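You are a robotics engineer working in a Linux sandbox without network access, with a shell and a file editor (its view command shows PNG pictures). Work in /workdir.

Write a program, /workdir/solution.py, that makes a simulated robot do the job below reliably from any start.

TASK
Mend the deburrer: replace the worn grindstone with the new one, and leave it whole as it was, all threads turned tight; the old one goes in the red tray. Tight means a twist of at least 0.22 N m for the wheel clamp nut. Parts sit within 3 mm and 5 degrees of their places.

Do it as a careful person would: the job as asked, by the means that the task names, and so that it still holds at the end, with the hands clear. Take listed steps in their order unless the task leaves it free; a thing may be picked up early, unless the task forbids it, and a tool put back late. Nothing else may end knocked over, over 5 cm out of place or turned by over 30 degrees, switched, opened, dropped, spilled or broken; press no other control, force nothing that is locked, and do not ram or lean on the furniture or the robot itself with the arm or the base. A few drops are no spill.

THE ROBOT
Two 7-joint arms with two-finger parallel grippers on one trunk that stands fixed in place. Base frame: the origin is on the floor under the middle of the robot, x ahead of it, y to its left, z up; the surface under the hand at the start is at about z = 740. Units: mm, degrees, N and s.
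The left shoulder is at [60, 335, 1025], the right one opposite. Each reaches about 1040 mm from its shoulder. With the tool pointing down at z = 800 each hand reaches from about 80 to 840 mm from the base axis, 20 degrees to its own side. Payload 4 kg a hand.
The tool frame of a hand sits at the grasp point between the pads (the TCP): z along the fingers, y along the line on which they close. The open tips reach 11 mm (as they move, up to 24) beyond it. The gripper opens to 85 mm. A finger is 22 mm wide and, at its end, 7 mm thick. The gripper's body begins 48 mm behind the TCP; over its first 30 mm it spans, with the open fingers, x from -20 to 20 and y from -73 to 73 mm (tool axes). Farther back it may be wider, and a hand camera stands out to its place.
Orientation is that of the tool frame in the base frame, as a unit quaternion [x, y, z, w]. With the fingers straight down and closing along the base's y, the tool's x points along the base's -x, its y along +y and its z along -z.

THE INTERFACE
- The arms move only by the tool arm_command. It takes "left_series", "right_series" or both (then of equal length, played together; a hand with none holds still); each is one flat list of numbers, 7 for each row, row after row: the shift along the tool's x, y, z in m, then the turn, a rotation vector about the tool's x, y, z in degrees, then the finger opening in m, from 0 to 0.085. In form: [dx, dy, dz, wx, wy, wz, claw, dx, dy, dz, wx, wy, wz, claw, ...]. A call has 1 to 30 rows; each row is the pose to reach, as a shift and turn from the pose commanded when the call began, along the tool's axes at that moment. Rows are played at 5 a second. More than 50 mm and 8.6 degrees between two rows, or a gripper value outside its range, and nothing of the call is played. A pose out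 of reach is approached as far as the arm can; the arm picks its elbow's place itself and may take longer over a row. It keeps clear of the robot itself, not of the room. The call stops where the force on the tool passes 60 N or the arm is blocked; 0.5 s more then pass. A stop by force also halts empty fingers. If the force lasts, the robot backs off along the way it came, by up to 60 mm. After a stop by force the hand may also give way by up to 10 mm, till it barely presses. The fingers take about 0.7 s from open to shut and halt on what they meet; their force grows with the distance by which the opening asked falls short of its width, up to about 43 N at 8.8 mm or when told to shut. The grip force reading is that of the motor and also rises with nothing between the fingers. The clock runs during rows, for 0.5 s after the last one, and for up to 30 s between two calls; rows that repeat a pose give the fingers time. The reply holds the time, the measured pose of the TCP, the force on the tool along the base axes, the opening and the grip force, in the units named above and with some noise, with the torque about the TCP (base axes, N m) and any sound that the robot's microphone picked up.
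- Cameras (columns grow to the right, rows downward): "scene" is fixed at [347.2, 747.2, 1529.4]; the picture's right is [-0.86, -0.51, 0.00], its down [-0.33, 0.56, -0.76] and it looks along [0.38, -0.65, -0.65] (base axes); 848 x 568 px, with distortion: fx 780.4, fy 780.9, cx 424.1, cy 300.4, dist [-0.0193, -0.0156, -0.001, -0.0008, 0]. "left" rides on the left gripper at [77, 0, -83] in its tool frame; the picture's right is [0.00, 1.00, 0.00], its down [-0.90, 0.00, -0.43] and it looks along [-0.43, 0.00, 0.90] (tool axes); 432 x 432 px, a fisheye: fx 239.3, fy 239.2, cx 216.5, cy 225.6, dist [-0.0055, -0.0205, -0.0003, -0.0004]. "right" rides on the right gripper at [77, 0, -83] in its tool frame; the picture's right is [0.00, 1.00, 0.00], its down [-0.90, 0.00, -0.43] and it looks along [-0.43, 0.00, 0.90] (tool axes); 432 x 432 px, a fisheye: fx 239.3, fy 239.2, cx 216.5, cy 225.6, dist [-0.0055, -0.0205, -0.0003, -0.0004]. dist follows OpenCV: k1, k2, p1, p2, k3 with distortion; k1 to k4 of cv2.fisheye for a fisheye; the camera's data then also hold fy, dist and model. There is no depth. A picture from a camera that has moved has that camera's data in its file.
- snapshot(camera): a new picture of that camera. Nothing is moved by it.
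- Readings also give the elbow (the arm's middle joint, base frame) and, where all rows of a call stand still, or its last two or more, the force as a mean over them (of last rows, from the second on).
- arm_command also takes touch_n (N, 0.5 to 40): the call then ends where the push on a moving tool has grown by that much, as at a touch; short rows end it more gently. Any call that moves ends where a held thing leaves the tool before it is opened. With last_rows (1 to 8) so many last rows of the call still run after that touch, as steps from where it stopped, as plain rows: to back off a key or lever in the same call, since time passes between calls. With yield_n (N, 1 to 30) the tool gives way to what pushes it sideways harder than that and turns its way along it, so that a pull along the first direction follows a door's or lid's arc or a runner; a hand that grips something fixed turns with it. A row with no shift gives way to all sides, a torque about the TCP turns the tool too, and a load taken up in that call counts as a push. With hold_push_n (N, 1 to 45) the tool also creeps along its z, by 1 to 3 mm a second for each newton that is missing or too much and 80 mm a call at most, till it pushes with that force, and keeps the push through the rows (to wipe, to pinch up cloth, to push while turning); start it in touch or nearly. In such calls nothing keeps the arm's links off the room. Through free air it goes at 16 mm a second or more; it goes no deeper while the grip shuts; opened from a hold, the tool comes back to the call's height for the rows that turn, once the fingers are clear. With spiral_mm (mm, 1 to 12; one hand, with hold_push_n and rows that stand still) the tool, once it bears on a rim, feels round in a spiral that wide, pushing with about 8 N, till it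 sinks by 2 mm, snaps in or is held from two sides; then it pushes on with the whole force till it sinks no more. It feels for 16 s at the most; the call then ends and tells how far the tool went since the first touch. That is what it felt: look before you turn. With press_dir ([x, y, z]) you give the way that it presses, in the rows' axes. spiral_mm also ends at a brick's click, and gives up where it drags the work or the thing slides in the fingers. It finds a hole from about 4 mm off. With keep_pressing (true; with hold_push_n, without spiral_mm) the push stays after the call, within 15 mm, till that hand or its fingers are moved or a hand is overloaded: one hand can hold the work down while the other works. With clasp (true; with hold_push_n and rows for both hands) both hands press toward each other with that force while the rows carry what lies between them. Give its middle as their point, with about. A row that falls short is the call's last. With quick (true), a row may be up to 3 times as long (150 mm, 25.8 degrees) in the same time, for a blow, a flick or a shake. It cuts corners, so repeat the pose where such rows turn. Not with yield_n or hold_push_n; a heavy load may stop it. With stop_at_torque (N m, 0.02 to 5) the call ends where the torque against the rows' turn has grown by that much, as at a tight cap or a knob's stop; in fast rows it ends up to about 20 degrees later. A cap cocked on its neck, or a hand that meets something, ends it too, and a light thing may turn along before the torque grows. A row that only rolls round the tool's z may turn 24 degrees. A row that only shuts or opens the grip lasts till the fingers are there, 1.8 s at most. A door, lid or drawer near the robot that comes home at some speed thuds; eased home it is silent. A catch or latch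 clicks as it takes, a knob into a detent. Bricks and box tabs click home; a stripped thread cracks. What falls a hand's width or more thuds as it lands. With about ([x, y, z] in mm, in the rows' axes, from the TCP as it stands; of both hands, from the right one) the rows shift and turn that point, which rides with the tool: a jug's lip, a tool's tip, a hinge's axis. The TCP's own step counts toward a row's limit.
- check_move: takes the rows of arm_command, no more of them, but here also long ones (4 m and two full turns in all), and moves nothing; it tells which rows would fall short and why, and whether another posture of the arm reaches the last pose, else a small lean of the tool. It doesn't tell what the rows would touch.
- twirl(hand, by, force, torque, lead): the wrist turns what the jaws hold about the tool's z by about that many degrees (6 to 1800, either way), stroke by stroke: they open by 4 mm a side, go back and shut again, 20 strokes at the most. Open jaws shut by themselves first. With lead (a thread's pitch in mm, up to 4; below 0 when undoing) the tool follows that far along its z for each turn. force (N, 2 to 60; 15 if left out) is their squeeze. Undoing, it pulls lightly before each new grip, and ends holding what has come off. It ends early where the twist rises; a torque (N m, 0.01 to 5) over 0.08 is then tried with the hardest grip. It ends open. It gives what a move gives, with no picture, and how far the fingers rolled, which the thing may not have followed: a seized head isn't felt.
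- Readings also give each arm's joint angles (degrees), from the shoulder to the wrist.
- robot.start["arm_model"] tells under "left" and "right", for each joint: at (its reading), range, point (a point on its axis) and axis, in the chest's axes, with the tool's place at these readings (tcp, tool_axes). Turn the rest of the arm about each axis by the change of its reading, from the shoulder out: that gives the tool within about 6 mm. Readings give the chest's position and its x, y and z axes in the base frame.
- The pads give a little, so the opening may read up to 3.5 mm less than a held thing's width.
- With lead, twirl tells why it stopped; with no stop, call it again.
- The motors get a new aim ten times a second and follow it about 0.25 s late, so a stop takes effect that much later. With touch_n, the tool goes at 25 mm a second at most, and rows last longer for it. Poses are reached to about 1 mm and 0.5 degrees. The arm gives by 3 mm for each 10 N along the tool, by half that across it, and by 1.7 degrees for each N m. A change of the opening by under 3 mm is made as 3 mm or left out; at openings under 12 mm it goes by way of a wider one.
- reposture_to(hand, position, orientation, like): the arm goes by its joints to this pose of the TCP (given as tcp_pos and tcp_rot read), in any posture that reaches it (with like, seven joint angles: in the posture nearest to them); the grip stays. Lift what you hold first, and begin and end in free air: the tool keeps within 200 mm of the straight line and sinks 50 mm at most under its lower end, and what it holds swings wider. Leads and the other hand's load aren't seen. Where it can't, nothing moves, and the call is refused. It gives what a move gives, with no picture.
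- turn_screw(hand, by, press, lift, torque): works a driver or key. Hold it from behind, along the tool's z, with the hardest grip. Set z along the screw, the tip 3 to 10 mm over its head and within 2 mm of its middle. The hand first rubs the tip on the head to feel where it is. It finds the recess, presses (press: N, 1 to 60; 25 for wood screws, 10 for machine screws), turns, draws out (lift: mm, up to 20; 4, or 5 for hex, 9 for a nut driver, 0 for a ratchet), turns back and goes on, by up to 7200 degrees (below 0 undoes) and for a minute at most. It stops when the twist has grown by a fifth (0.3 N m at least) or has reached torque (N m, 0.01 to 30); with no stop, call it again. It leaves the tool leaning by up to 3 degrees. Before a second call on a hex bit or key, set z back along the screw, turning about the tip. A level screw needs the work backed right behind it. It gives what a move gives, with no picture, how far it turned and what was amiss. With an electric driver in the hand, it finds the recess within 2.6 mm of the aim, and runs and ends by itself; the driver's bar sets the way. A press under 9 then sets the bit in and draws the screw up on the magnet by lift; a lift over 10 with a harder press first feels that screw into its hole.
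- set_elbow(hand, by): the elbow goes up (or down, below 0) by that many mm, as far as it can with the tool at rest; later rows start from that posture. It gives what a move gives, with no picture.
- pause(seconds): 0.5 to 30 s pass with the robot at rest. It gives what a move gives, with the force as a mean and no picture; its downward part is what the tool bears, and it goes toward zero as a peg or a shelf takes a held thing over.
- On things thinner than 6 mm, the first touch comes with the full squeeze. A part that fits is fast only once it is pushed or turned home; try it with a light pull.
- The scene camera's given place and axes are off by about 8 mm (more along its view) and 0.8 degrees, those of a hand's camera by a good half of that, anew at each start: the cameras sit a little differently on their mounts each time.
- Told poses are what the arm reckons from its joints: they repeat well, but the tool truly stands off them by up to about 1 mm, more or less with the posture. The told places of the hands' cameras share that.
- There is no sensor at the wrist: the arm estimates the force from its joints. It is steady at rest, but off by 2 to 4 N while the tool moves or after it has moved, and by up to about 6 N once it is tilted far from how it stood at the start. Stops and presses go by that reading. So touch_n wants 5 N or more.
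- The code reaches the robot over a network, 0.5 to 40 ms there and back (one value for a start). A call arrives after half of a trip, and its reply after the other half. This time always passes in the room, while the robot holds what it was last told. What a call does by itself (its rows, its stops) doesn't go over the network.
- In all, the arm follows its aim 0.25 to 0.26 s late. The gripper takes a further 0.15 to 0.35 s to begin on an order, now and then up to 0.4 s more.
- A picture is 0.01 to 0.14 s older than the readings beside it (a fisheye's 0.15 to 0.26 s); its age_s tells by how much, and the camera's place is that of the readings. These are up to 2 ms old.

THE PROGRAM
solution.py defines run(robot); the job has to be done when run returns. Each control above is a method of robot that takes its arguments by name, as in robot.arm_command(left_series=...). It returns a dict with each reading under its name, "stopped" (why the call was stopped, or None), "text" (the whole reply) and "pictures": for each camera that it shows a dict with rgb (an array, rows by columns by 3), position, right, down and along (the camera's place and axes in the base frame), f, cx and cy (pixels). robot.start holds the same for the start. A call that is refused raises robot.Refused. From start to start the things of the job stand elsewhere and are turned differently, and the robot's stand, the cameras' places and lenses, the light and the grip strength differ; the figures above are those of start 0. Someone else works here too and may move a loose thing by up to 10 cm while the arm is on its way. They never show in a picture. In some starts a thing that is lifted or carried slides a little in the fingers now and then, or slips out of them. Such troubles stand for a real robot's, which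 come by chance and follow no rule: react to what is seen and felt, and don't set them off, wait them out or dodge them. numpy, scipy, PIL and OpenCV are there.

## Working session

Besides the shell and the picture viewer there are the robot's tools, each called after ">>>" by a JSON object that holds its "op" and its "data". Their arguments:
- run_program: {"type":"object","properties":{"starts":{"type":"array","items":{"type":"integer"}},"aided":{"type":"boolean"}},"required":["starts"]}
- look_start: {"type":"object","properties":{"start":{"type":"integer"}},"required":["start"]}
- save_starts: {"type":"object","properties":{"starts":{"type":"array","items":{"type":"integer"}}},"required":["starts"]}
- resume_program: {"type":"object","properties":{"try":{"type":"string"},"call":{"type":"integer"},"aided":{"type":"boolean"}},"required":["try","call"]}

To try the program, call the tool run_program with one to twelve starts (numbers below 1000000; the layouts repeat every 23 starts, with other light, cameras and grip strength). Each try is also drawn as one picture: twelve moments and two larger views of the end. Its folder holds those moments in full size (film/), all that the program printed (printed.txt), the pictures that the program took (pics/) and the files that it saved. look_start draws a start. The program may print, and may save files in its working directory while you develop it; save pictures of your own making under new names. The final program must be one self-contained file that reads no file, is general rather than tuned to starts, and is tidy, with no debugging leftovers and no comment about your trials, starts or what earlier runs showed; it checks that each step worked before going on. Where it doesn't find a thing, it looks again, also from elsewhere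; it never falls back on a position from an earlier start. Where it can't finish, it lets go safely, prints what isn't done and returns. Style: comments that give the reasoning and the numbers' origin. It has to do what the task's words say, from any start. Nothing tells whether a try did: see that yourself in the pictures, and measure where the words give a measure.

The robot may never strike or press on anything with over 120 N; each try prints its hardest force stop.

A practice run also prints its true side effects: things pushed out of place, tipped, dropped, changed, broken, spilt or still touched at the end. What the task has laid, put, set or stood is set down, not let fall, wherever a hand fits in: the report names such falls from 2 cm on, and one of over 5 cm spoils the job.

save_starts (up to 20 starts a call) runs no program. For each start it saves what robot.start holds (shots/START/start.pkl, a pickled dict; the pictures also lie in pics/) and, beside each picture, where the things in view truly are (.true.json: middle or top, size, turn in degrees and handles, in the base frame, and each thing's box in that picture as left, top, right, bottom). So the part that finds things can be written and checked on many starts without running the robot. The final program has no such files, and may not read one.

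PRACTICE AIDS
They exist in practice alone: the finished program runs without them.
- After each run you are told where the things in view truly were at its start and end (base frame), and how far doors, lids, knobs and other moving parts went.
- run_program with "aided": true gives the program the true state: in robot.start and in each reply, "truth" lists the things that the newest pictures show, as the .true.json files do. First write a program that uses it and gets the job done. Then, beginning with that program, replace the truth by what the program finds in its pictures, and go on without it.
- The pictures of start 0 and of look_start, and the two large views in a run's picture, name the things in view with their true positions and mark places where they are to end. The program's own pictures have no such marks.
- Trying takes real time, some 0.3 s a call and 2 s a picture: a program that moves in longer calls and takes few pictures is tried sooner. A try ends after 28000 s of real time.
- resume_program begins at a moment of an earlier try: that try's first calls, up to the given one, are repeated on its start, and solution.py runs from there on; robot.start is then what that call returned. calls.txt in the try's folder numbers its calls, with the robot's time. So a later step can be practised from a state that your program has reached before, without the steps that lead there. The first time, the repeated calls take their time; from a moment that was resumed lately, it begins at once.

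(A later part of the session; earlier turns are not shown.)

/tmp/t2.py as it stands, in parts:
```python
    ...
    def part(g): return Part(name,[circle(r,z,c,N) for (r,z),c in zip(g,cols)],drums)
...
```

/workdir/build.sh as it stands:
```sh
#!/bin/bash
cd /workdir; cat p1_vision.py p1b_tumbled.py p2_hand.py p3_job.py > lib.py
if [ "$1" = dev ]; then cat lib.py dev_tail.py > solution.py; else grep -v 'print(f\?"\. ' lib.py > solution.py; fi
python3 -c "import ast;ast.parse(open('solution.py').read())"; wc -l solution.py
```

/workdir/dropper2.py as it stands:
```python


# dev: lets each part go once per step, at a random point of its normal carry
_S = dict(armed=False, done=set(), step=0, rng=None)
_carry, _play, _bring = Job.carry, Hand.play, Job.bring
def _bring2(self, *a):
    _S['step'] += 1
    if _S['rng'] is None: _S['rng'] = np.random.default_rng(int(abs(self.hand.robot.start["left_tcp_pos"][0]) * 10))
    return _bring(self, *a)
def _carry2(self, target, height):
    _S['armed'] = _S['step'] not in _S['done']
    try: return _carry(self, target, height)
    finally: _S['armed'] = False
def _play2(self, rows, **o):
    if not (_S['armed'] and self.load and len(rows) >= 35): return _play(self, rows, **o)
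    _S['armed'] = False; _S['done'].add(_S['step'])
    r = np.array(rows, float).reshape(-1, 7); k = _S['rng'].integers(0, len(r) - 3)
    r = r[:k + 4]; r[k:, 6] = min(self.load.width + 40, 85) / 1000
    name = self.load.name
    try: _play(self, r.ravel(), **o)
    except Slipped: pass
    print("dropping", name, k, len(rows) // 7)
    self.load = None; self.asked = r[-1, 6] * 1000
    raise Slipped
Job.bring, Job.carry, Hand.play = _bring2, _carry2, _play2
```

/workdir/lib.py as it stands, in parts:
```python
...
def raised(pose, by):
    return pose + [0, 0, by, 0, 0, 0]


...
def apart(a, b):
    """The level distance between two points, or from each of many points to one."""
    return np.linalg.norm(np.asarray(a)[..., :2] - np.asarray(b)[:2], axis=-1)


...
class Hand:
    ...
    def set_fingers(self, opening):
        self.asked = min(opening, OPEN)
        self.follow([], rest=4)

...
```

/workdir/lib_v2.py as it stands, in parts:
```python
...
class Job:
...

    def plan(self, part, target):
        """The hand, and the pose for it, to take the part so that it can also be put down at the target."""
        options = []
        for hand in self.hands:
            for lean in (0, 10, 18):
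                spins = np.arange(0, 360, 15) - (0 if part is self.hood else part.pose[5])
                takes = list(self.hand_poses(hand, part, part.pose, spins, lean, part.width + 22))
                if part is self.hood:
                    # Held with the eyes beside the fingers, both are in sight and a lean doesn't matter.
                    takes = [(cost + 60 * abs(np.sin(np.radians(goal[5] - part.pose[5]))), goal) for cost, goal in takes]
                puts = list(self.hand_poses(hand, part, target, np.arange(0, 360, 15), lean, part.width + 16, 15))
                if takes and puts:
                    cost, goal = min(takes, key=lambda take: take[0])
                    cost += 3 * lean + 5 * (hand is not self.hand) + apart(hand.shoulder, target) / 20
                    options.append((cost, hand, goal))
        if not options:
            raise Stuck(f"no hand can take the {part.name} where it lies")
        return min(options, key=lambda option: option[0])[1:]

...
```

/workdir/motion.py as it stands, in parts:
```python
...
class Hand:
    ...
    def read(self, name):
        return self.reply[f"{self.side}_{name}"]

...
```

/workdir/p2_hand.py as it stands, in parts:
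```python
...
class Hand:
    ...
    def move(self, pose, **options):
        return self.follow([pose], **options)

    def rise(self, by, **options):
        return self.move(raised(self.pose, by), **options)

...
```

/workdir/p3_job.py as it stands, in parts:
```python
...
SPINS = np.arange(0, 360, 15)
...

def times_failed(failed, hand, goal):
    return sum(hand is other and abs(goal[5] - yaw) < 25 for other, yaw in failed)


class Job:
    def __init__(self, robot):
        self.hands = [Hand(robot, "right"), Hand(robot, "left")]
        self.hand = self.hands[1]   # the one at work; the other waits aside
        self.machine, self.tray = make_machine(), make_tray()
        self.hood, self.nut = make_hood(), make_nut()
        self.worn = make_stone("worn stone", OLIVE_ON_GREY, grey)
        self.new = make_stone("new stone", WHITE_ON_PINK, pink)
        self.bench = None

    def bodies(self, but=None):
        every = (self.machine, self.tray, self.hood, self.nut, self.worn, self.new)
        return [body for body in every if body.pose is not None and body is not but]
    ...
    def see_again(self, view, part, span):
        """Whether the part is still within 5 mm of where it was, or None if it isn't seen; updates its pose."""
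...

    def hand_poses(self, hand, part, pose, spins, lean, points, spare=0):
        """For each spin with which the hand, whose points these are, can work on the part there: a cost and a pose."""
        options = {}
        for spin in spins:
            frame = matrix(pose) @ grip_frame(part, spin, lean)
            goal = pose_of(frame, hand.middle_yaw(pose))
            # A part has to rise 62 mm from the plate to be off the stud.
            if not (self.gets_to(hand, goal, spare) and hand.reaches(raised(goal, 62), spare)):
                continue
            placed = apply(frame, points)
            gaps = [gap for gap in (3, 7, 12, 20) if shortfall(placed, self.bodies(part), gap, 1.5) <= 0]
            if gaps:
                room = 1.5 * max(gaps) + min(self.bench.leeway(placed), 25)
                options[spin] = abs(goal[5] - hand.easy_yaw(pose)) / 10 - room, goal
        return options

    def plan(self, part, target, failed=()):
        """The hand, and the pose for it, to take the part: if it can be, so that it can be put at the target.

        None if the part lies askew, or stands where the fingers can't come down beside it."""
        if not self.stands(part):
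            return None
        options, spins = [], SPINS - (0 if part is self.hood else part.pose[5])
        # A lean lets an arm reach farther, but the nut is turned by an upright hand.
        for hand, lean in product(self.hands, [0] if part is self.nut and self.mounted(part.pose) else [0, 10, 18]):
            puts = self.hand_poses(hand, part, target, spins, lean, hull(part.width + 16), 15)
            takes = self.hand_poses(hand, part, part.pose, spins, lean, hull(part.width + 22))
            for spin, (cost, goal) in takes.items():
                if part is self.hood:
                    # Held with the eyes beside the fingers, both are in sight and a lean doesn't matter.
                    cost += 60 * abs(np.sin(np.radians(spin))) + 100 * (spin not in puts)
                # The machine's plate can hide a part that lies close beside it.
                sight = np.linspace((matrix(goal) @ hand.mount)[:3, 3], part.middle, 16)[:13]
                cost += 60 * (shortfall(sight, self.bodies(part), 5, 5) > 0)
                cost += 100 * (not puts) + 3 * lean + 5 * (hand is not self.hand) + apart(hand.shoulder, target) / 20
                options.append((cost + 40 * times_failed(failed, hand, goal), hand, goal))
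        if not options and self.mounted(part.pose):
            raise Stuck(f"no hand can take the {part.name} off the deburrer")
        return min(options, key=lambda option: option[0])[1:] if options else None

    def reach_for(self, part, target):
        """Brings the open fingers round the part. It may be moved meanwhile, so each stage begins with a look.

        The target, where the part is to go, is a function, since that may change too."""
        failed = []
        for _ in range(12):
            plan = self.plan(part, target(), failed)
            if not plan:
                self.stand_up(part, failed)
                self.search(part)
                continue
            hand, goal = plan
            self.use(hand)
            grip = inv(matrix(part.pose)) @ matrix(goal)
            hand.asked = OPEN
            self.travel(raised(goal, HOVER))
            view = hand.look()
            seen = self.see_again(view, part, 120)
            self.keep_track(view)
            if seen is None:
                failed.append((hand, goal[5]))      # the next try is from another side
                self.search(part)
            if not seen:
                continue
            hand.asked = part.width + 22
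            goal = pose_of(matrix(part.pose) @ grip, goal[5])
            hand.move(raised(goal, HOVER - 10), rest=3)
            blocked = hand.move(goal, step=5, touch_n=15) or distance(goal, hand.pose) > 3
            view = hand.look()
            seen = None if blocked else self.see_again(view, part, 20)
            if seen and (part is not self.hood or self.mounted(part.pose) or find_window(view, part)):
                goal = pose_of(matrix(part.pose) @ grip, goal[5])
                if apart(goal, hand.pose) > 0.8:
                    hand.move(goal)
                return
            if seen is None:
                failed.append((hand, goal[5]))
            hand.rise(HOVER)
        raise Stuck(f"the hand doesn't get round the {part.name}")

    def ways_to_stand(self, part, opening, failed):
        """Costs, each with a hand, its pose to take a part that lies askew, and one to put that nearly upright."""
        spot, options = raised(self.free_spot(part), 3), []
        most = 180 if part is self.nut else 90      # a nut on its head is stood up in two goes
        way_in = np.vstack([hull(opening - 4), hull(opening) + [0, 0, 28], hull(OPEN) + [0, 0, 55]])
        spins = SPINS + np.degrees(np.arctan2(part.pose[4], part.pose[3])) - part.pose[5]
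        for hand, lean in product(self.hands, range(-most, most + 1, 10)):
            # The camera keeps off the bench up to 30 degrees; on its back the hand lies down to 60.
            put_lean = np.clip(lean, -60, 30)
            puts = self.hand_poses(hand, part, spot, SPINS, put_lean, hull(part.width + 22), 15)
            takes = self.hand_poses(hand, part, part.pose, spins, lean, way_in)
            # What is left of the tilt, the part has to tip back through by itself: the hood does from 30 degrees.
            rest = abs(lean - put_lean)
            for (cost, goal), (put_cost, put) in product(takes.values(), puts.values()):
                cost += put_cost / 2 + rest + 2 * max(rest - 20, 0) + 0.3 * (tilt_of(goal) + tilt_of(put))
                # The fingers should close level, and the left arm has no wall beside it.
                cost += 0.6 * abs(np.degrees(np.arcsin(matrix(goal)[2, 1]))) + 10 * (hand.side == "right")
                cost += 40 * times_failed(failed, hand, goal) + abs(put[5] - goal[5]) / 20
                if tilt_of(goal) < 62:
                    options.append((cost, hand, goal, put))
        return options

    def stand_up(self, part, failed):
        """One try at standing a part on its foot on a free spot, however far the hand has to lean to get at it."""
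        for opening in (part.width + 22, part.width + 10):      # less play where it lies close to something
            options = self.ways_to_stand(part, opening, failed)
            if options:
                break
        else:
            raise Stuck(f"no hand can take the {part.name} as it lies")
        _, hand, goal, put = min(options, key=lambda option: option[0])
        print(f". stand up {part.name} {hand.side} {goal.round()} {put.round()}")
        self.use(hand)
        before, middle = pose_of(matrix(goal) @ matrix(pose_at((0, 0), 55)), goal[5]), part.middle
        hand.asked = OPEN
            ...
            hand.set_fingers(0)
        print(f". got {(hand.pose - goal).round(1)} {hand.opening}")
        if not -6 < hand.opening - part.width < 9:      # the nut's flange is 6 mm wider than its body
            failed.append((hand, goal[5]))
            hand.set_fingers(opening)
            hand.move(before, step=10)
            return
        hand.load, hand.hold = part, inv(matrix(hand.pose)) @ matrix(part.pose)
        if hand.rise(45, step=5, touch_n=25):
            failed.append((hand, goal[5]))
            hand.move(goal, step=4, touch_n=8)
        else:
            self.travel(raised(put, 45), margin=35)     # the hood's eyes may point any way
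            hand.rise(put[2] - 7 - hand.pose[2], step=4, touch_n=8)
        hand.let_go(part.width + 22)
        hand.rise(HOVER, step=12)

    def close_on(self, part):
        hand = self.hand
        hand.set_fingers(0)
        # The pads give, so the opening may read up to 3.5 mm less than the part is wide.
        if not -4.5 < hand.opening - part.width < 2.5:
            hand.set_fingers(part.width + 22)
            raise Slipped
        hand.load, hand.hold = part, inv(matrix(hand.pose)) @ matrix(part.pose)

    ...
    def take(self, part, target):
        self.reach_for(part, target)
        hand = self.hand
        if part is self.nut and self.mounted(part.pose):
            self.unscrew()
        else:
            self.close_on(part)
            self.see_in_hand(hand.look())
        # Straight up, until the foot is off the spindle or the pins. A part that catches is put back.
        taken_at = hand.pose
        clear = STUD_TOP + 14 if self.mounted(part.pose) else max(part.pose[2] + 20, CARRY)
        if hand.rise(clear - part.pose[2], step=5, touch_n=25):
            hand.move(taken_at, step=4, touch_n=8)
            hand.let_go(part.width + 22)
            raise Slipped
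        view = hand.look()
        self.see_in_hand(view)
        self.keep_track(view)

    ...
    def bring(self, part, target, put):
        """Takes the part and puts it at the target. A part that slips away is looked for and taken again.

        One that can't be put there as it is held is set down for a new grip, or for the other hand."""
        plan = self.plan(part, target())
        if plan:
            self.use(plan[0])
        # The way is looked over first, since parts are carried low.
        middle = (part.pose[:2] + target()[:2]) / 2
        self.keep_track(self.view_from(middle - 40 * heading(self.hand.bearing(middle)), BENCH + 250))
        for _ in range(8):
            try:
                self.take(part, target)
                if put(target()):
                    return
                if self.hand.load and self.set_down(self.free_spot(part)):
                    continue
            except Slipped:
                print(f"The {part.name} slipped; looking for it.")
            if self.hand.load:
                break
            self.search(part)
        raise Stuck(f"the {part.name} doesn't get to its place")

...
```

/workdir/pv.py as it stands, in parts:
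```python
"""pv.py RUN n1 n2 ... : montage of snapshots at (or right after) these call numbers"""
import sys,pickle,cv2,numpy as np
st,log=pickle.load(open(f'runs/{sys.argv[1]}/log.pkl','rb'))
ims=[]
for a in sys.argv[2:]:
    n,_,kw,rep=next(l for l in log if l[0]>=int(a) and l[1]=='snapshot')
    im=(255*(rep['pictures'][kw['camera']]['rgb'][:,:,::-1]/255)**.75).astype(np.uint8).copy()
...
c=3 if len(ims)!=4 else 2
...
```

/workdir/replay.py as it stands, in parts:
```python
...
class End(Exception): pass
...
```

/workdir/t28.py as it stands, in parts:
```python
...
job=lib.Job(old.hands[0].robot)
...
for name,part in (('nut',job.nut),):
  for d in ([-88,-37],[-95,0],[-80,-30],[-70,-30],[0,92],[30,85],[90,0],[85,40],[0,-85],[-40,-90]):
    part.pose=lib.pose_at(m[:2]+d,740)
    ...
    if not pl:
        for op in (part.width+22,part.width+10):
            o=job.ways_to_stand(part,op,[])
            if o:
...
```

View /tmp/a.png

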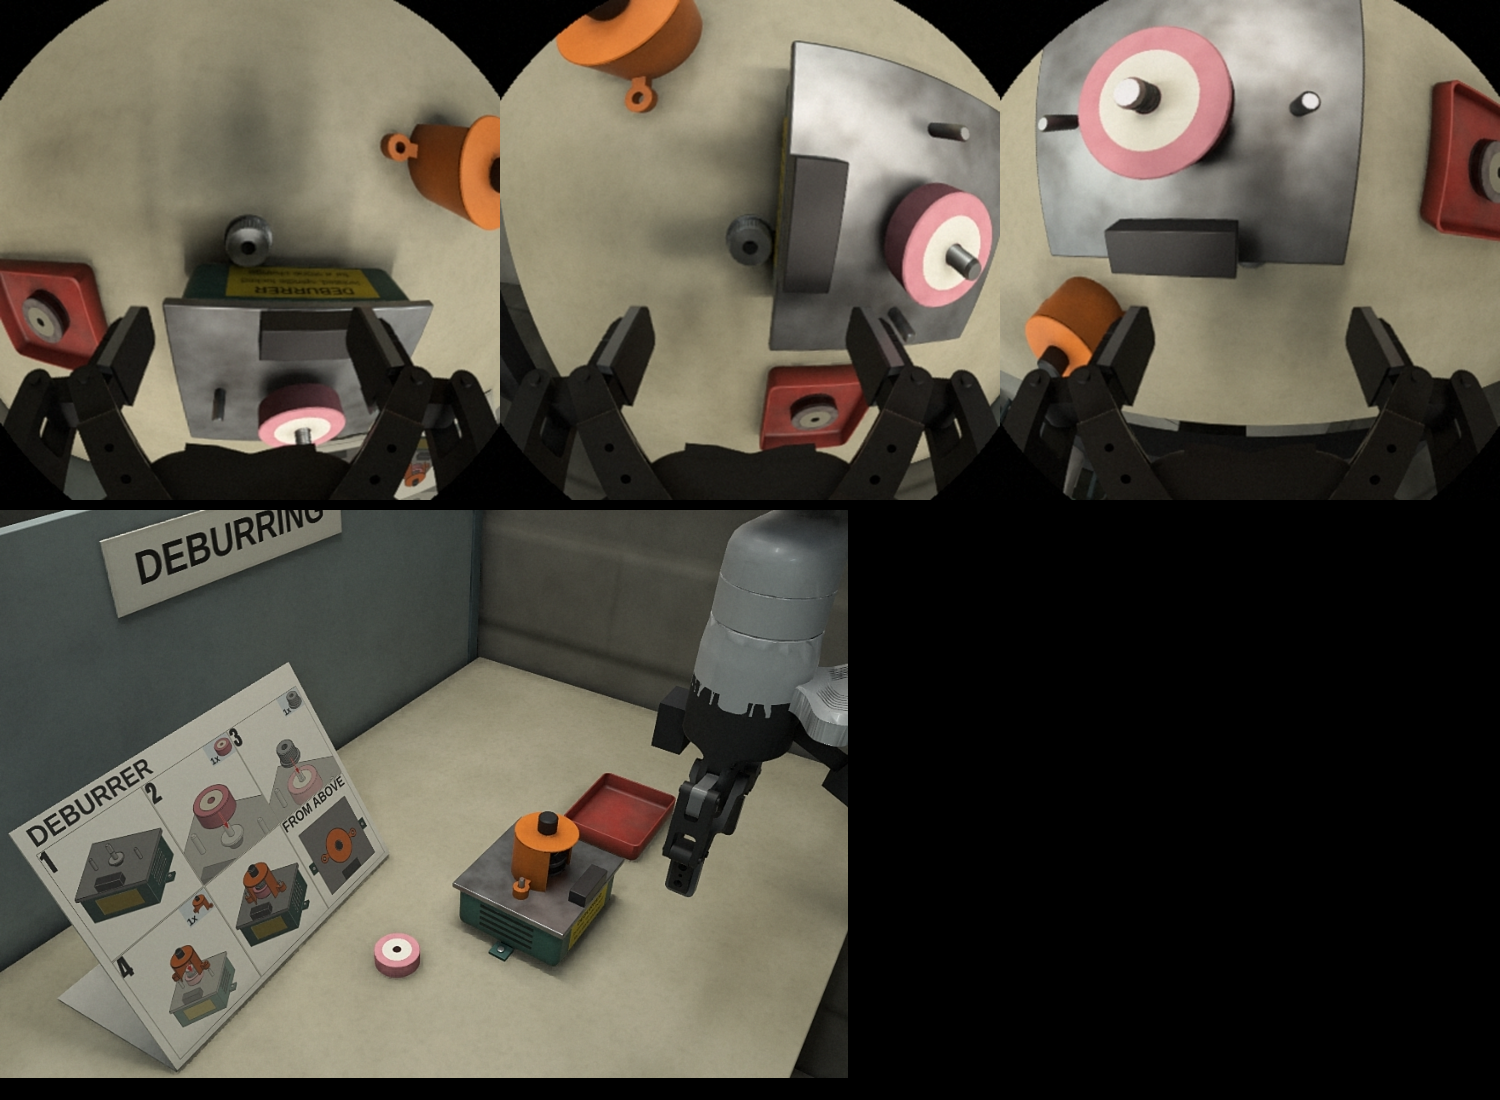

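```bash
cd /workdir && python3 - <<'E'
p='/workdir/p3_job.py'; s=open(p).read()
s=s.replace('''    def ways_to_stand(self, part, opening, failed):
        """Costs, each with a hand, its pose to take a part that lies askew, and one to put that nearly upright."""''','''    def ways_to_stand(self, part, pose, opening, failed):
        """Costs, each with a hand, its pose to take a part that lies so, and one to put that nearly upright."""''')
s=s.replace('''takes = self.hand_poses(hand, part, part.pose, spins, lean, way_in)''','''takes = self.hand_poses(hand, part, pose, spins, lean, way_in)''')
s=s.replace('''        spins = SPINS + np.degrees(np.arctan2(part.pose[4], part.pose[3])) - part.pose[5]
''','''        spins = SPINS + np.degrees(np.arctan2(pose[4], pose[3])) - pose[5]
''')
s=s.replace('''        for opening in (part.width + 22, part.width + 10):      # less play where it lies close to something
            options = self.ways_to_stand(part, opening, failed)
''','''        outward = np.r_[(part.pose - self.machine.pose)[:2] / apart(part.pose, self.machine.pose), 0, 0, 0, 0]
        # Close to something the fingers get less play, and against the machine they hold with their edges.
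        for play, aside in ((22, 0), (10, 0), (22, 7)):
            opening = part.width + play
            options = self.ways_to_stand(part, part.pose + aside * outward, opening, failed)
''')
s=s.replace('''        if hand.rise(45, step=5, touch_n=25):
            failed''','''        # The plate overhangs the machine's sides by 5 mm.
        if hand.move(raised(hand.pose, 45) + 2 * aside * outward, step=5, touch_n=25):
            failed''')
open(p,'w').write(s)
s=open('/workdir/t28.py').read()
s=s.replace('''        for op in (part.width+22,part.width+10):
            o=job.ways_to_stand(part,op,[])''','''        for op,a in ((part.width+22,0),(part.width+10,0),(part.width+22,7)):
            o=job.ways_to_stand(part,part.pose+a*np.r_[np.array(d)/np.hypot(*d),0,0,0,0],op,[])''').replace("[-80,-30],[-70,-30],[0,92],[30,85],[90,0],[85,40],[0,-85],[-40,-90]","[-88,0],[-88,60],[-88,-60],[35,98],[-50,98],[93,0],[93,40],[40,-98],[-40,-98]")
open('/workdir/t28.py','w').write(s)
E
./build.sh dev; time python3 t28.py
```

```text
1646 solution.py
035_start239 diverged at 416
[('machine', array([655., -40., 810.,   0.,   0.,  -0.])), ('tray', array([ 650., -285.,  740.,    0.,    0.,   -0.])), ('hood', array([487.,  79., 740.,   0.,   0.,   0.])), ('nut', array([567., -77., 740.,   0.,   0.,   0.])), ('worn stone', array([ 651., -285.,  744.,    0.,    0.,   60.])), ('new stone', array([655., -40., 824.,   0.,   0.,  -0.]))]
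nut [-88, -37] None 52 -48 left [558. -79. 769.   0. -10.   0.] [452. -96. 772.  -0. -10.  -0.]
nut [-95, 0] ('left', array([558., -40., 769.,   0., -10.,   0.])) 
nut [-88, 0] None 52 -55 left [558. -40. 769.   0. -10.   0.] [452. -96. 772.  -0. -10.  -0.]
nut [-88, 60] None 52 -49 left [559.  24. 769.   0. -10.   0.] [452. -96. 772.  -0. -10.  -0.]
nut [-88, -60] None 52 -48 left [ 559. -104.  769.    0.  -10.    0.] [452. -96. 772.  -0. -10.  -0.]
nut [35, 98] None 52 -31 left [692.  70. 768. -20.   0.  90.] [459. -95. 771.  -5.  19.  15.]
nut [-50, 98] None 52 -42 left [602.  67. 769. -10.   0.  90.] [457. -96. 772.   0.  10.  -0.]
nut [93, 0] None 
nut [93, 40] None 
nut [40, -98] None 
nut [-40, -98] None 
real	1m47.741s
user	1m58.926s
sys	0m2.071s
```

```bash
cd /workdir && python3 - <<'E'
p='/workdir/p3_job.py'; s=open(p).read()
s=s.replace('''        outward = np.r_[(part.pose - self.machine.pose)[:2] / apart(part.pose, self.machine.pose), 0, 0, 0, 0]
''','''        outward = (part.pose - self.machine.pose) * [1, 1, 0, 0, 0, 0] / max(apart(part.pose, self.machine.pose), 1)
''')
open(p,'w').write(s)
E
./build.sh dev; cp lib.py lib_v8.py; cat lib.py dropper2.py dev_tail.py > solution.py
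```

```text
1646 solution.py
```

>>> {"op": "run_program", "data": {"starts": [239,238,306,278], "aided": true}}

```text
start 239: the program ran to its end; ended at 809 s after 441 calls; force stops 0; side effects: edge wheel old was dropped, not set down; picture: runs/038_start239/film.png
truly, at the start (base frame, mm): grindstone middle [751.0, 137.0, 750.0], turned 33.0 degrees; wheel hood middle [655.0, -40.0, 853.0], turned -90.0 degrees; wheel clamp nut middle [655.0, -40.0, 854.0], turned -90.0 degrees; worn grindstone middle [655.0, -40.0, 834.0], turned -90.0 degrees; red tray top [650.0, -280.0, 744.0], turned -90.0 degrees; red tray middle [650.0, -280.0, 755.0], turned -90.0 degrees
truly, at the end (base frame, mm): grindstone middle [751.0, 137.0, 750.0], turned 33.0 degrees; wheel hood middle [471.0, -128.0, 783.0], turned -90.0 degrees; wheel clamp nut middle [469.0, 47.0, 750.0], turned -178.0 degrees; worn grindstone middle [620.0, -154.0, 753.0], turned -62.0 degrees; red tray top [650.0, -287.0, 744.0], turned -90.0 degrees; red tray middle [650.0, -287.0, 755.0], turned -90.0 degrees
65 dropping hood 4 17
65 The hood slipped; looking for it.
214 dropping nut 0 18
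214 The nut slipped; looking for it.
260 dropping worn stone 5 22
260 The worn stone slipped; looking for it.
439 Stopped: Stuck("the hand doesn't get round the worn stone"). Not done: put the worn stone in the tray, fit the new stone, put the nut on and tighten it, put the hood back, check the tray and take the hands clear.

start 238: the program ran to its end; ended at 1433 s after 715 calls; force stops 0; side effects: edge hood on the floor; picture: runs/038_start238/film.png
truly, at the start (base frame, mm): grindstone middle [695.0, 130.0, 750.0], turned -73.0 degrees; wheel hood middle [655.0, -40.0, 853.0], turned -90.0 degrees; worn grindstone middle [655.0, -40.0, 834.0], turned -90.0 degrees; red tray top [650.0, -280.0, 744.0], turned -90.0 degrees
truly, at the end (base frame, mm): grindstone middle [655.0, -40.0, 834.0], turned -36.0 degrees; wheel clamp nut middle [655.0, -40.0, 854.0], turned -124.0 degrees; worn grindstone middle [651.0, -282.0, 754.0], turned -6.0 degrees; red tray top [650.0, -281.0, 744.0], turned -90.0 degrees; red tray middle [650.0, -281.0, 755.0], turned -90.0 degrees
67 dropping hood 11 17
67 The hood slipped; looking for it.
214 dropping nut 7 18
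214 The nut slipped; looking for it.
332 dropping worn stone 4 22
332 The worn stone slipped; looking for it.
424 dropping new stone 10 16
424 The new stone slipped; looking for it.
490 dropping nut 7 18
490 The nut slipped; looking for it.
673 dropping hood 8 18
673 The hood slipped; looking for it.
713 Stopped: Stuck('the hood is nowhere to be seen'). Not done: put the hood back, check the tray and take the hands clear.

start 306: the program ran to its end; ended at 1286 s after 661 calls; force stops 0; side effects: edge nut on the floor; picture: runs/038_start306/film.png
truly, at the start (base frame, mm): grindstone middle [770.0, 212.0, 750.0], turned -175.0 degrees; wheel hood middle [655.0, 10.0, 853.0], turned -90.0 degrees; wheel clamp nut middle [655.0, 10.0, 854.0], turned -90.0 degrees; worn grindstone middle [655.0, 10.0, 834.0], turned -90.0 degrees; red tray top [650.0, -230.0, 744.0], turned -90.0 degrees; red tray middle [650.0, -230.0, 755.0], turned -90.0 degrees
truly, at the end (base frame, mm): grindstone middle [655.0, 10.0, 834.0], turned -116.0 degrees; wheel hood middle [472.0, -80.0, 783.0], turned -90.0 degrees; worn grindstone middle [651.0, -229.0, 754.0], turned -7.0 degrees; red tray top [650.0, -230.0, 744.0], turned -90.0 degrees; red tray middle [650.0, -230.0, 755.0], turned -90.0 degrees
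66 dropping hood 5 18
66 The hood slipped; looking for it.
217 dropping nut 7 19
217 The nut slipped; looking for it.
336 dropping worn stone 9 22
336 The worn stone slipped; looking for it.
467 dropping new stone 8 21
467 The new stone slipped; looking for it.
538 dropping nut 8 19
538 The nut slipped; looking for it.
659 Stopped: Stuck('the nut is nowhere to be seen'). Not done: put the nut on and tighten it, put the hood back, check the tray and take the hands clear.

start 278: the program ran to its end; ended at 1234 s after 671 calls; force stops 0; side effects: none; picture: runs/038_start278/film.png
truly, at the start (base frame, mm): grindstone middle [488.0, -77.0, 750.0], turned 170.0 degrees; wheel hood middle [655.0, -90.0, 853.0], turned -90.0 degrees; wheel clamp nut middle [655.0, -90.0, 854.0], turned -90.0 degrees; worn grindstone middle [655.0, -90.0, 834.0], turned -90.0 degrees; red tray top [650.0, -330.0, 744.0], turned -90.0 degrees; red tray middle [650.0, -330.0, 755.0], turned -90.0 degrees
truly, at the end (base frame, mm): grindstone middle [655.0, -90.0, 834.0], turned 108.0 degrees; wheel hood middle [655.0, -90.0, 853.0], turned -90.0 degrees; wheel clamp nut middle [655.0, -90.0, 854.0], turned -103.0 degrees; worn grindstone middle [653.0, -331.0, 754.0], turned 1.0 degrees; red tray top [653.0, -330.0, 744.0], turned -90.0 degrees; red tray middle [653.0, -330.0, 755.0], turned -90.0 degrees
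66 dropping hood 12 18
66 The hood slipped; looking for it.
211 dropping nut 13 20
211 The nut slipped; looking for it.
267 dropping worn stone 14 22
267 The worn stone slipped; looking for it.
294 The worn stone slipped; looking for it.
322 The worn stone slipped; looking for it.
385 dropping new stone 3 14
385 The new stone slipped; looking for it.
444 dropping nut 5 19
444 The nut slipped; looking for it.
582 dropping hood 9 17
582 The hood slipped; looking for it.
671 The deburrer has its new stone and is whole again; the worn stone lies in the tray.
```

```bash
cd /workdir; awk '/dropping worn/{f=1} f' runs/038_start239/log.txt | grep -v snap | cut -c1-150 | grep ">>" | head -70; grep " snap" runs/038_start239/log.txt | tail -1
```

```text
>> dropping worn stone 5 22
>> The worn stone slipped; looking for it.
>> . far worn stone 0.53 [ 620. -155.  752.] 9
>> . near worn stone 0.42 [ 620. -154.  753.] 2
>> . again worn stone [-1.7  1.5  0.   0.   0.   0. ]
>> . again worn stone [0.2 0.3 0.  0.  0.  0. ]
>> . far worn stone 0.52 [ 620. -155.  756.] 10
>> . near worn stone 0.45 [ 621. -154.  753.] 3
>> . again worn stone [-2.1  1.2  0.   0.   0.   0. ]
>> . far worn stone 0.53 [ 621. -155.  755.] 13
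>> . near worn stone 0.45 [ 621. -153.  752.] 4
>> . again worn stone [-1.5  1.7  0.   0.   0.   0. ]
>> . far worn stone 0.53 [ 621. -155.  755.] 10
>> . near worn stone 0.45 [ 621. -153.  754.] 5
>> . again worn stone [-2.1  1.6  0.   0.   0.   0. ]
>> . far worn stone 0.52 [ 620. -155.  755.] 12
>> . near worn stone 0.45 [ 620. -154.  753.] 2
>> . again worn stone [-1.7  1.7  0.   0.   0.   0. ]
>> . far worn stone 0.53 [ 620. -155.  755.] 12
>> . near worn stone 0.45 [ 620. -153.  752.] 4
>> . again worn stone [-1.8  1.3  0.   0.   0.   0. ]
>> Stopped: Stuck("the hand doesn't get round the worn stone"). Not done: put the worn stone in the tray, fit the new stone, put the nut on and tighte
438 snap right | grindstone[751, 137, 750]y33t0 wheel hood[471, -128, 783]y-90t0 wheel clamp [469, 47, 750]y-178t0 worn grindst[620, -154, 753]y-62t5 red tray[650, -287, 755]y-90t0
```

```bash
cd /workdir && awk '/dropping worn/{f=1} f' runs/038_start239/log.txt | sed -n 18,44p | sed -E 's/\| .*(worn grindst[^ ]* [^ ]* [^ ]*).*/| \1/' | cut -c1-260; python3 pv.py 038_start239 276 279 282 286 290 294
```

```text
281 snap right | worn grindst[620, -154, 753]y-62t5
>> . again worn stone [-1.7  1.5  0.   0.   0.   0. ]
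282 509.1 arm_c r [619.3, -152.7, 801.7] [0.0, 0.2, 89.8] F[-1.3, 0.2, 0.5] w78.5 e[369, -219, 1288] j7=-103.3   | worn grindst[620, -154, 753]y-62t5
283 511.4 arm_c r [619.0, -152.3, 765.2] [0.2, -0.1, 90.3] F[-1.9, 0.1, 0.6] w78.5 e[381, -215, 1271] j7=-102.3 {'touch_n': 15}  | worn grindst[620, -154, 753]y-62t5
285 snap right | worn grindst[620, -154, 753]y-62t5
286 513.6 arm_c r [619.5, -152.3, 811.3] [0.3, -0.2, 90.3] F[-0.8, 0.8, 0.7] w78.5 e[364, -220, 1294] j7=-102.6   | worn grindst[620, -154, 753]y-62t5
287 515.5 arm_c r [619.0, -151.9, 809.7] [0.1, 0.2, 89.8] F[-2.2, 0.2, 0.9] w85.3 e[366, -221, 1292] j7=-103.7   | worn grindst[620, -154, 753]y-62t5
289 snap right | worn grindst[620, -154, 753]y-62t5
>> . again worn stone [0.2 0.3 0.  0.  0.  0. ]
290 517.9 arm_c r [619.4, -152.4, 801.2] [-0.3, -0.2, 89.8] F[-0.9, 0.0, 1.5] w78.5 e[368, -218, 1289] j7=-103.9   | worn grindst[620, -154, 753]y-62t5
291 520.2 arm_c r [619.3, -152.0, 765.6] [-0.1, 0.2, 90.2] F[-2.1, 1.3, 1.4] w78.5 e[382, -214, 1270] j7=-103.1 {'touch_n': 15}  | worn grindst[620, -154, 753]y-62t5
293 snap right | worn grindst[620, -154, 753]y-62t5
294 522.4 arm_c r [619.0, -152.1, 810.5] [-0.1, 0.1, 90.2] F[-1.6, 1.4, 0.7] w78.5 e[365, -219, 1292] j7=-103.2   | worn grindst[620, -154, 753]y-62t5
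295 528.9 arm_c r [619.9, -151.9, 810.6] [0.1, 0.2, -90.2] F[0.4, -0.3, -0.2] w85.3 e[405, -330, 1265] j7=51.8   | worn grindst[620, -154, 753]y-62t5
297 snap right | worn grindst[620, -154, 753]y-62t5
298 534.4 arm_c r [619.3, -151.7, 969.8] [-0.1, 0.1, -6.8] F[-1.5, 0.2, 0.3] w85.3 e[385, -361, 1290] j7=132.5   | worn grindst[620, -154, 753]y-62t5
300 snap right | worn grindst[620, -154, 753]y-62t5
301 539.1 arm_c r [618.9, -152.8, 969.6] [0.2, -0.2, -96.8] F[-0.1, 1.1, 0.7] w85.3 e[360, -330, 1319] j7=50.0   | worn grindst[620, -154, 753]y-62t5
303 snap right | worn grindst[620, -154, 753]y-62t5
304 543.8 arm_c r [620.0, -152.2, 970.4] [0.0, 0.2, 172.9] F[-0.9, 0.1, 0.6] w85.3 e[341, -285, 1335] j7=-31.1   | worn grindst[620, -154, 753]y-62t5
306 snap right | worn grindst[620, -154, 753]y-62t5
>> . far worn stone 0.52 [ 620. -155.  756.] 10
307 556.2 arm_c r [620.8, -154.6, 835.7] [0.3, -0.2, -7.0] F[0.0, -1.1, 1.6] w85.3 e[416, -374, 1245] j7=126.9   | worn grindst[620, -154, 753]y-62t5
309 snap right | worn grindst[620, -154, 753]y-62t5
310 561.4 arm_c r [619.6, -154.9, 835.6] [-0.2, 0.1, -97.2] F[0.2, 0.2, 1.6] w85.3 e[394, -326, 1280] j7=46.5   | worn grindst[620, -154, 753]y-62t5
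312 snap right | worn grindst[620, -154, 753]y-62t5
313 566.3 arm_c r [620.1, -154.5, 835.9] [-0.1, 0.1, 173.0] F[-3.0, 0.3, 1.8] w85.3 e[374, -273, 1299] j7=-31.4   | worn grindst[620, -154, 753]y-62t5
```

View /tmp/a.png

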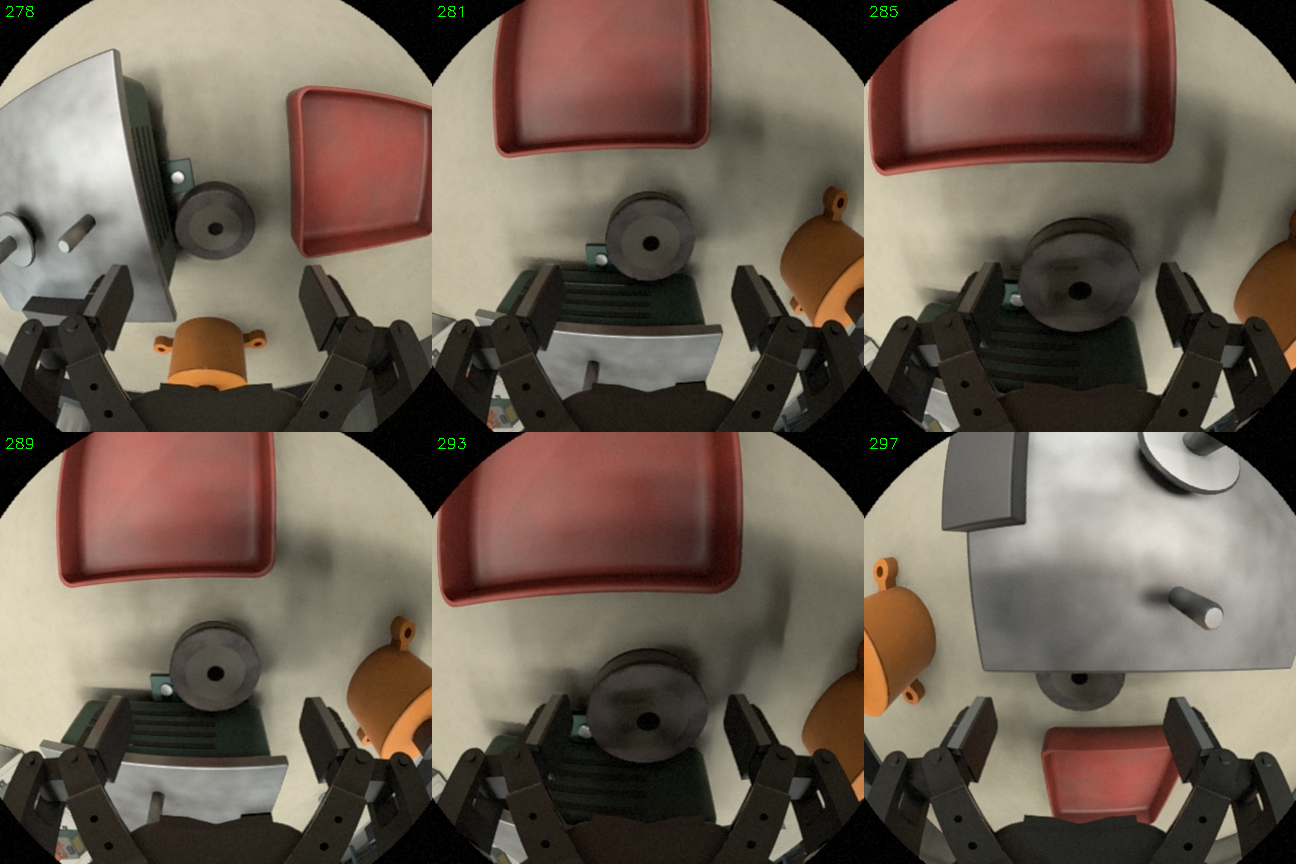

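```bash
cd /workdir && grep -n -A32 "^def recognise(" p1_vision.py; awk '/dropping worn/{f=1} f' runs/038_start278/log.txt | grep -v snap | sed -n 1,62p | sed -E 's/\| .*(worn grindst[^ ]* [^ ]* [^ ]*).*/| \1/; s/ e\[[^]]*\] j7=[-0-9.]*//' | cut -c1-230
```

```text
385:def recognise(view, part, guess, span, others=(), height_slack=0):
386-    """Looks for the part standing at the guess's height within span of it; True if its pose is now that."""
387-    poses, scores = seek(view, part, guess, span, step=1.5 if span < 200 else 2.0)
388-    for other in others:
389-        if other.width and abs(other.pose[2] - guess[2]) < 10:
390-            scores[apart(poses, other.pose) < other.drums[0][1]] = 0
391-    kept, best, best_merit = part.pose, None, part.merit
392-    for _ in range(5):
393-        peak = np.unravel_index(scores.argmax(), scores.shape)
394-        score = scores[peak]
395-        if score < best_merit:
396-            break
397-        scores[apart(poses, poses[peak]) < 12] = 0
398-        for turn in part.turns or [0]:
399-            part.pose = poses[peak] + [0, 0, 0, 0, 0, turn]
400-            if not painted(view, part):
401-                break
402-            merit = score * fit([view], [part], [3, 3, height_slack, 0, 0, 4 * bool(part.turns)], others)
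403-            if merit > best_merit * 1.02:
404-                best, best_merit = part.pose, merit
405-    part.pose = kept if best is None else best
406-    return best is not None
407-
408-
409-def red_patches(view, z):
410-    """Rough poses of the tray-sized red patches on the plane at height z, with y along their length."""
411-    grid, colours, shown = view.flatten(view.eye, z, 220, 2.5)
412-    mask = view.passes(red, colours) & shown
413-    for outline in cv2.findContours(mask.astype(np.uint8), cv2.RETR_EXTERNAL, cv2.CHAIN_APPROX_SIMPLE)[0]:
414-        centre, sides, yaw = cv2.minAreaRect(grid[outline[:, 0, 1], outline[:, 0, 0], :2].astype(np.float32))
415-        if min(sides) > 80 and 120 < max(sides) < 220:
416-            yield centre, wrap(2 * (yaw + 90 * (sides[0] > sides[1]))) / 2
417-
>> dropping worn stone 14 22
>> The worn stone slipped; looking for it.
268 498.8 arm_c r [652.7, -321.2, 970.1] [0.0, 0.1, -23.7] F[-1.5, -1.1, 0.0] w85.2   | worn grindst[621, -333, 754]y1t180
271 503.6 arm_c r [652.5, -321.4, 969.8] [-0.0, -0.2, -113.3] F[-0.6, -0.5, -0.6] w85.2   | worn grindst[621, -333, 754]y1t180
274 508.4 arm_c r [652.0, -321.3, 970.0] [0.2, -0.0, 156.5] F[-0.6, 0.4, -0.1] w85.2   | worn grindst[621, -333, 754]y1t180
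>> . far worn stone 0.54 [ 623. -333.  756.] 10
277 520.4 arm_c r [622.4, -333.6, 836.6] [-0.4, 0.1, -25.3] F[-2.0, -0.2, 0.5] w85.2   | worn grindst[621, -333, 754]y1t180
280 525.3 arm_c r [622.9, -333.2, 835.1] [0.3, -0.2, -114.7] F[-0.2, 0.6, 0.8] w85.2   | worn grindst[621, -333, 754]y1t180
283 530.5 arm_c r [623.4, -333.0, 835.9] [0.1, 0.3, 155.3] F[-1.1, 0.9, 0.7] w85.2   | worn grindst[621, -333, 754]y1t180
>> . near worn stone 0.58 [ 621. -334.  755.] 7
286 537.4 arm_c r [621.2, -333.7, 814.8] [-0.2, -0.1, -90.1] F[0.0, -1.4, -0.7] w85.2   | worn grindst[621, -333, 754]y1t180
>> . again worn stone [-0.5 -0.4  0.   0.   0.   0. ]
289 539.8 arm_c r [620.8, -333.5, 805.1] [0.1, -0.1, -90.2] F[0.8, -0.4, -0.6] w78.4   | worn grindst[621, -333, 754]y1t180
290 542.1 arm_c r [621.2, -334.6, 769.5] [0.2, 0.0, -89.6] F[0.2, -0.4, 1.3] w78.4 {'touch_n': 15}  | worn grindst[621, -333, 754]y1t180
>> . again worn stone [0.2 0.2 0.  0.  0.  0. ]
293 549.3 arm_c r [620.8, -334.7, 770.2] [0.1, 0.1, -89.7] F[0.3, -0.2, 3.2] w58.8   | worn grindst[622, -333, 754]y1t180
294 551.6 arm_c r [620.7, -334.7, 770.2] [0.1, 0.1, -89.7] F[0.3, -0.2, 0.8] w78.0   | worn grindst[623, -333, 754]y1t180
>> The worn stone slipped; looking for it.
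295 555.6 arm_c r [621.9, -333.7, 969.8] [0.3, 0.2, -25.1] F[-0.9, -1.1, 0.3] w85.2   | worn grindst[623, -333, 754]y1t180
298 560.1 arm_c r [621.1, -334.3, 970.2] [-0.1, 0.1, -114.6] F[-0.7, -1.5, -2.1] w85.2   | worn grindst[623, -333, 754]y1t180
301 564.9 arm_c r [621.9, -333.9, 969.2] [-0.0, -0.1, 155.0] F[0.1, -0.4, -0.2] w85.2   | worn grindst[623, -333, 754]y1t180
>> . far worn stone 0.53 [ 624. -333.  757.] 10
304 577.5 arm_c r [624.5, -332.6, 837.6] [-0.1, -0.1, -25.1] F[-0.8, -1.1, 1.7] w85.2   | worn grindst[623, -333, 754]y1t180
305 578.2 arm_c r [624.2, -333.0, 837.5] [-0.1, -0.1, -25.1] F[-0.7, -1.4, 1.1] w85.2   | worn grindst[623, -333, 754]y1t180
308 583.1 arm_c r [624.1, -333.4, 836.6] [-0.2, 0.1, -114.7] F[-0.1, -0.5, 1.1] w85.2   | worn grindst[623, -333, 754]y1t180
311 588.3 arm_c r [624.8, -333.2, 837.0] [0.2, -0.2, 155.3] F[-0.1, -0.2, 0.6] w85.2   | worn grindst[623, -333, 754]y1t180
>> . near worn stone 0.60 [ 622. -333.  756.] 2
314 595.1 arm_c r [622.3, -333.2, 814.4] [0.0, 0.2, -90.2] F[-1.2, -0.7, -0.2] w85.2   | worn grindst[623, -333, 754]y1t180
>> . again worn stone [-0.6 -0.5  0.   0.   0.   0. ]
317 597.5 arm_c r [621.8, -333.8, 804.9] [0.0, 0.2, -90.2] F[0.5, 0.1, 0.9] w78.0   | worn grindst[623, -333, 754]y1t180
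318 599.6 arm_c r [622.7, -333.9, 769.8] [0.0, -0.2, -89.7] F[0.5, -0.7, 1.9] w78.0 {'touch_n': 15}  | worn grindst[623, -333, 754]y1t180
>> . again worn stone [0.3 0.3 0.  0.  0.  0. ]
321 606.8 arm_c r [622.6, -334.0, 769.9] [0.1, -0.1, -89.8] F[0.1, -1.0, 2.5] w58.8   | worn grindst[624, -333, 754]y1t180
322 608.5 arm_c r [622.6, -334.0, 769.9] [0.1, -0.1, -89.8] F[0.7, -1.0, 1.9] w78.0   | worn grindst[624, -333, 754]y1t180
>> The worn stone slipped; looking for it.
323 612.5 arm_c r [622.3, -334.1, 969.8] [-0.0, 0.0, -24.8] F[-0.4, -1.5, 0.2] w85.2   | worn grindst[624, -333, 754]y1t180
326 617.2 arm_c r [622.4, -333.7, 970.1] [-0.0, -0.2, -114.9] F[-0.8, -0.3, 0.8] w85.2   | worn grindst[624, -333, 754]y1t180
329 622.0 arm_c r [622.6, -333.9, 970.0] [0.2, 0.2, 154.9] F[-1.1, -0.6, 0.2] w85.2   | worn grindst[624, -333, 754]y1t180
>> . far worn stone 0.54 [ 625. -334.  756.] 7
332 634.3 arm_c r [625.6, -334.3, 836.0] [0.1, -0.1, -24.7] F[-1.0, 0.2, 0.8] w85.2   | worn grindst[624, -333, 754]y1t180
333 635.0 arm_c r [625.3, -334.6, 835.6] [0.2, -0.2, -24.7] F[-0.1, 0.1, 0.1] w85.2   | worn grindst[624, -333, 754]y1t180
336 640.1 arm_c r [624.8, -333.6, 835.4] [-0.4, 0.3, -115.0] F[-1.1, 0.0, 0.9] w85.2   | worn grindst[624, -333, 754]y1t180
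339 645.1 arm_c r [624.5, -334.1, 835.5] [0.1, -0.1, 154.9] F[0.0, 1.3, 1.4] w85.2   | worn grindst[624, -333, 754]y1t180
>> . near worn stone 0.57 [ 624. -333.  755.] 3
342 649.6 arm_c r [624.5, -333.9, 814.1] [-0.1, 0.0, -180.0] F[0.7, 0.0, 0.4] w85.2   | worn grindst[624, -333, 754]y1t180
>> . again worn stone [-1.  -0.1  0.   0.   0.   0. ]
345 652.0 arm_c r [623.5, -334.1, 804.8] [-0.1, -0.1, -180.0] F[0.4, -0.4, 2.1] w78.0   | worn grindst[624, -333, 754]y1t180
346 654.1 arm_c r [623.3, -333.7, 770.4] [0.3, 0.1, -180.0] F[-0.3, 0.4, 0.0] w78.0 {'touch_n': 15}  | worn grindst[624, -333, 754]y1t180
>> . again worn stone [0.1 0.1 0.  0.  0.  0. ]
349 657.1 arm_c r [623.5, -333.8, 770.8] [0.3, 0.1, -180.0] F[-0.1, 0.2, 0.0] w56.0   | worn grindst[624, -333, 754]y1t180
>> . in hand worn stone 0.83 [-0.1  0.1  0.   0.   0.   0. ]
352 660.3 arm_c r [623.6, -333.7, 804.9] [0.3, 0.0, -180.0] F[0.0, -0.6, -1.5] w56.0 {'touch_n': 25}  | worn grindst[625, -333, 788]y1t180
>> . in hand worn stone 0.86 [-0. -0.  0.  0.  0.  0.]
355 663.2 arm_c r [651.8, -332.7, 841.6] [0.3, 0.1, -180.0] F[-0.1, 0.5, -1.5] w56.0   | worn grindst[653, -332, 825]y1t180
>> . tray [-0.9  2.1 -4.   0.   0.   0.2]
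358 665.9 arm_c r [651.2, -331.1, 803.9] [0.3, 0.1, -180.0] F[-1.6, -0.6, -0.4] w56.0   | worn grindst[652, -330, 787]y1t180
>> . in hand worn stone 0.77 [-0.  0.  0.  0.  0.  0.]
361 669.5 arm_c r [651.9, -331.3, 770.8] [0.3, 0.1, -180.0] F[-2.4, -0.6, 5.1] w56.0 {'touch_n': 8}  | worn grindst[653, -331, 754]y1t180
>> . down worn stone -0.0
362 671.7 arm_c r [651.9, -331.3, 770.8] [0.3, 0.1, -180.0] F[-0.1, -0.3, 0.1] w72.0   | worn grindst[653, -331, 754]y1t180
363 673.2 arm_c r [651.8, -331.1, 815.6] [0.3, 0.0, -180.0] F[-0.6, -1.3, 0.1] w78.0   | worn grindst[653, -331, 754]y1t180
>> . again worn stone [ 0.  -0.1  0.   0.   0.   0. ]
```

```bash
cd /workdir && python3 - <<'E'
p='/workdir/p3_job.py'; s=open(p).read()
def rep(a,b,n=1):
    global s
    assert s.count(a)==n,(a,s.count(a)); s=s.replace(a,b)
rep('''def times_failed(failed, hand, goal):
    return sum(hand is other and abs(goal[5] - yaw) < 25 for other, yaw in failed)


''','')
rep('''        self.bench = None

''','''        self.bench = None
        self.failed = []            # the hands and yaws with which the present part couldn't be taken

''')
rep('''    def hand_poses(self, hand, part, pose, spins, lean, points, spare=0):''','''    def note_failure(self):
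        self.failed.append((self.hand, self.hand.pose[5]))

    def times_failed(self, hand, goal):
        return sum(hand is other and abs(goal[5] - yaw) < 25 for other, yaw in self.failed)

    def hand_poses(self, hand, part, pose, spins, lean, points, spare=0):''')
rep('def plan(self, part, target, failed=()):','def plan(self, part, target):')
rep('40 * times_failed(failed, hand, goal)','40 * self.times_failed(hand, goal)',2)
rep('''        failed = []
        for _ in range(12):
            plan = self.plan(part, target(), failed)''','''        for _ in range(12):
            plan = self.plan(part, target())''')
rep('self.stand_up(part, failed)','self.stand_up(part)')
rep('failed.append((hand, goal[5]))      # the next try is from another side','self.note_failure()     # the next try is from another side')
rep('''            seen = None if blocked else self.see_again(view, part, 20)
            if seen and''','''            seen = None if blocked else self.see_again(view, part, 20)
            if seen is None and self.failed and not blocked:
                seen = True     # the hand may shade the part too much, so the fingers' opening has to tell
            if seen and''')
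rep('failed.append((hand, goal[5]))','self.note_failure()',4)
rep('def ways_to_stand(self, part, pose, opening, failed):','def ways_to_stand(self, part, pose, opening):')
rep('def stand_up(self, part, failed):','def stand_up(self, part):')
rep('aside * outward, opening, failed)','aside * outward, opening)')
rep('''            hand.set_fingers(part.width + 22)
            raise Slipped''','''            self.note_failure()
            hand.set_fingers(part.width + 22)
            raise Slipped''')
rep('''            hand.move(taken_at, step=4, touch_n=8)
''','''            self.note_failure()
            hand.move(taken_at, step=4, touch_n=8)
''')
rep('''        plan = self.plan(part, target())
        if plan:''','''        self.failed = []
        plan = self.plan(part, target())
        if plan:''')
open(p,'w').write(s)
E
grep -n "failed" p3_job.py; ./build.sh dev; cp lib.py lib_v9.py; cat lib.py dropper2.py dev_tail.py > solution.py; python3 -m pyflakes lib.py 2>&1 | head
```

```text
128:        self.failed = []            # the hands and yaws with which the present part couldn't be taken
426:        self.failed.append((self.hand, self.hand.pose[5]))
428:    def times_failed(self, hand, goal):
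429:        return sum(hand is other and abs(goal[5] - yaw) < 25 for other, yaw in self.failed)
466:                options.append((cost + 40 * self.times_failed(hand, goal), hand, goal))
500:            if seen is None and self.failed and not blocked:
529:                cost += 40 * self.times_failed(hand, goal) + abs(put[5] - goal[5]) / 20
760:        self.failed = []
1653 solution.py
python3.13: No module named pyflakes
```

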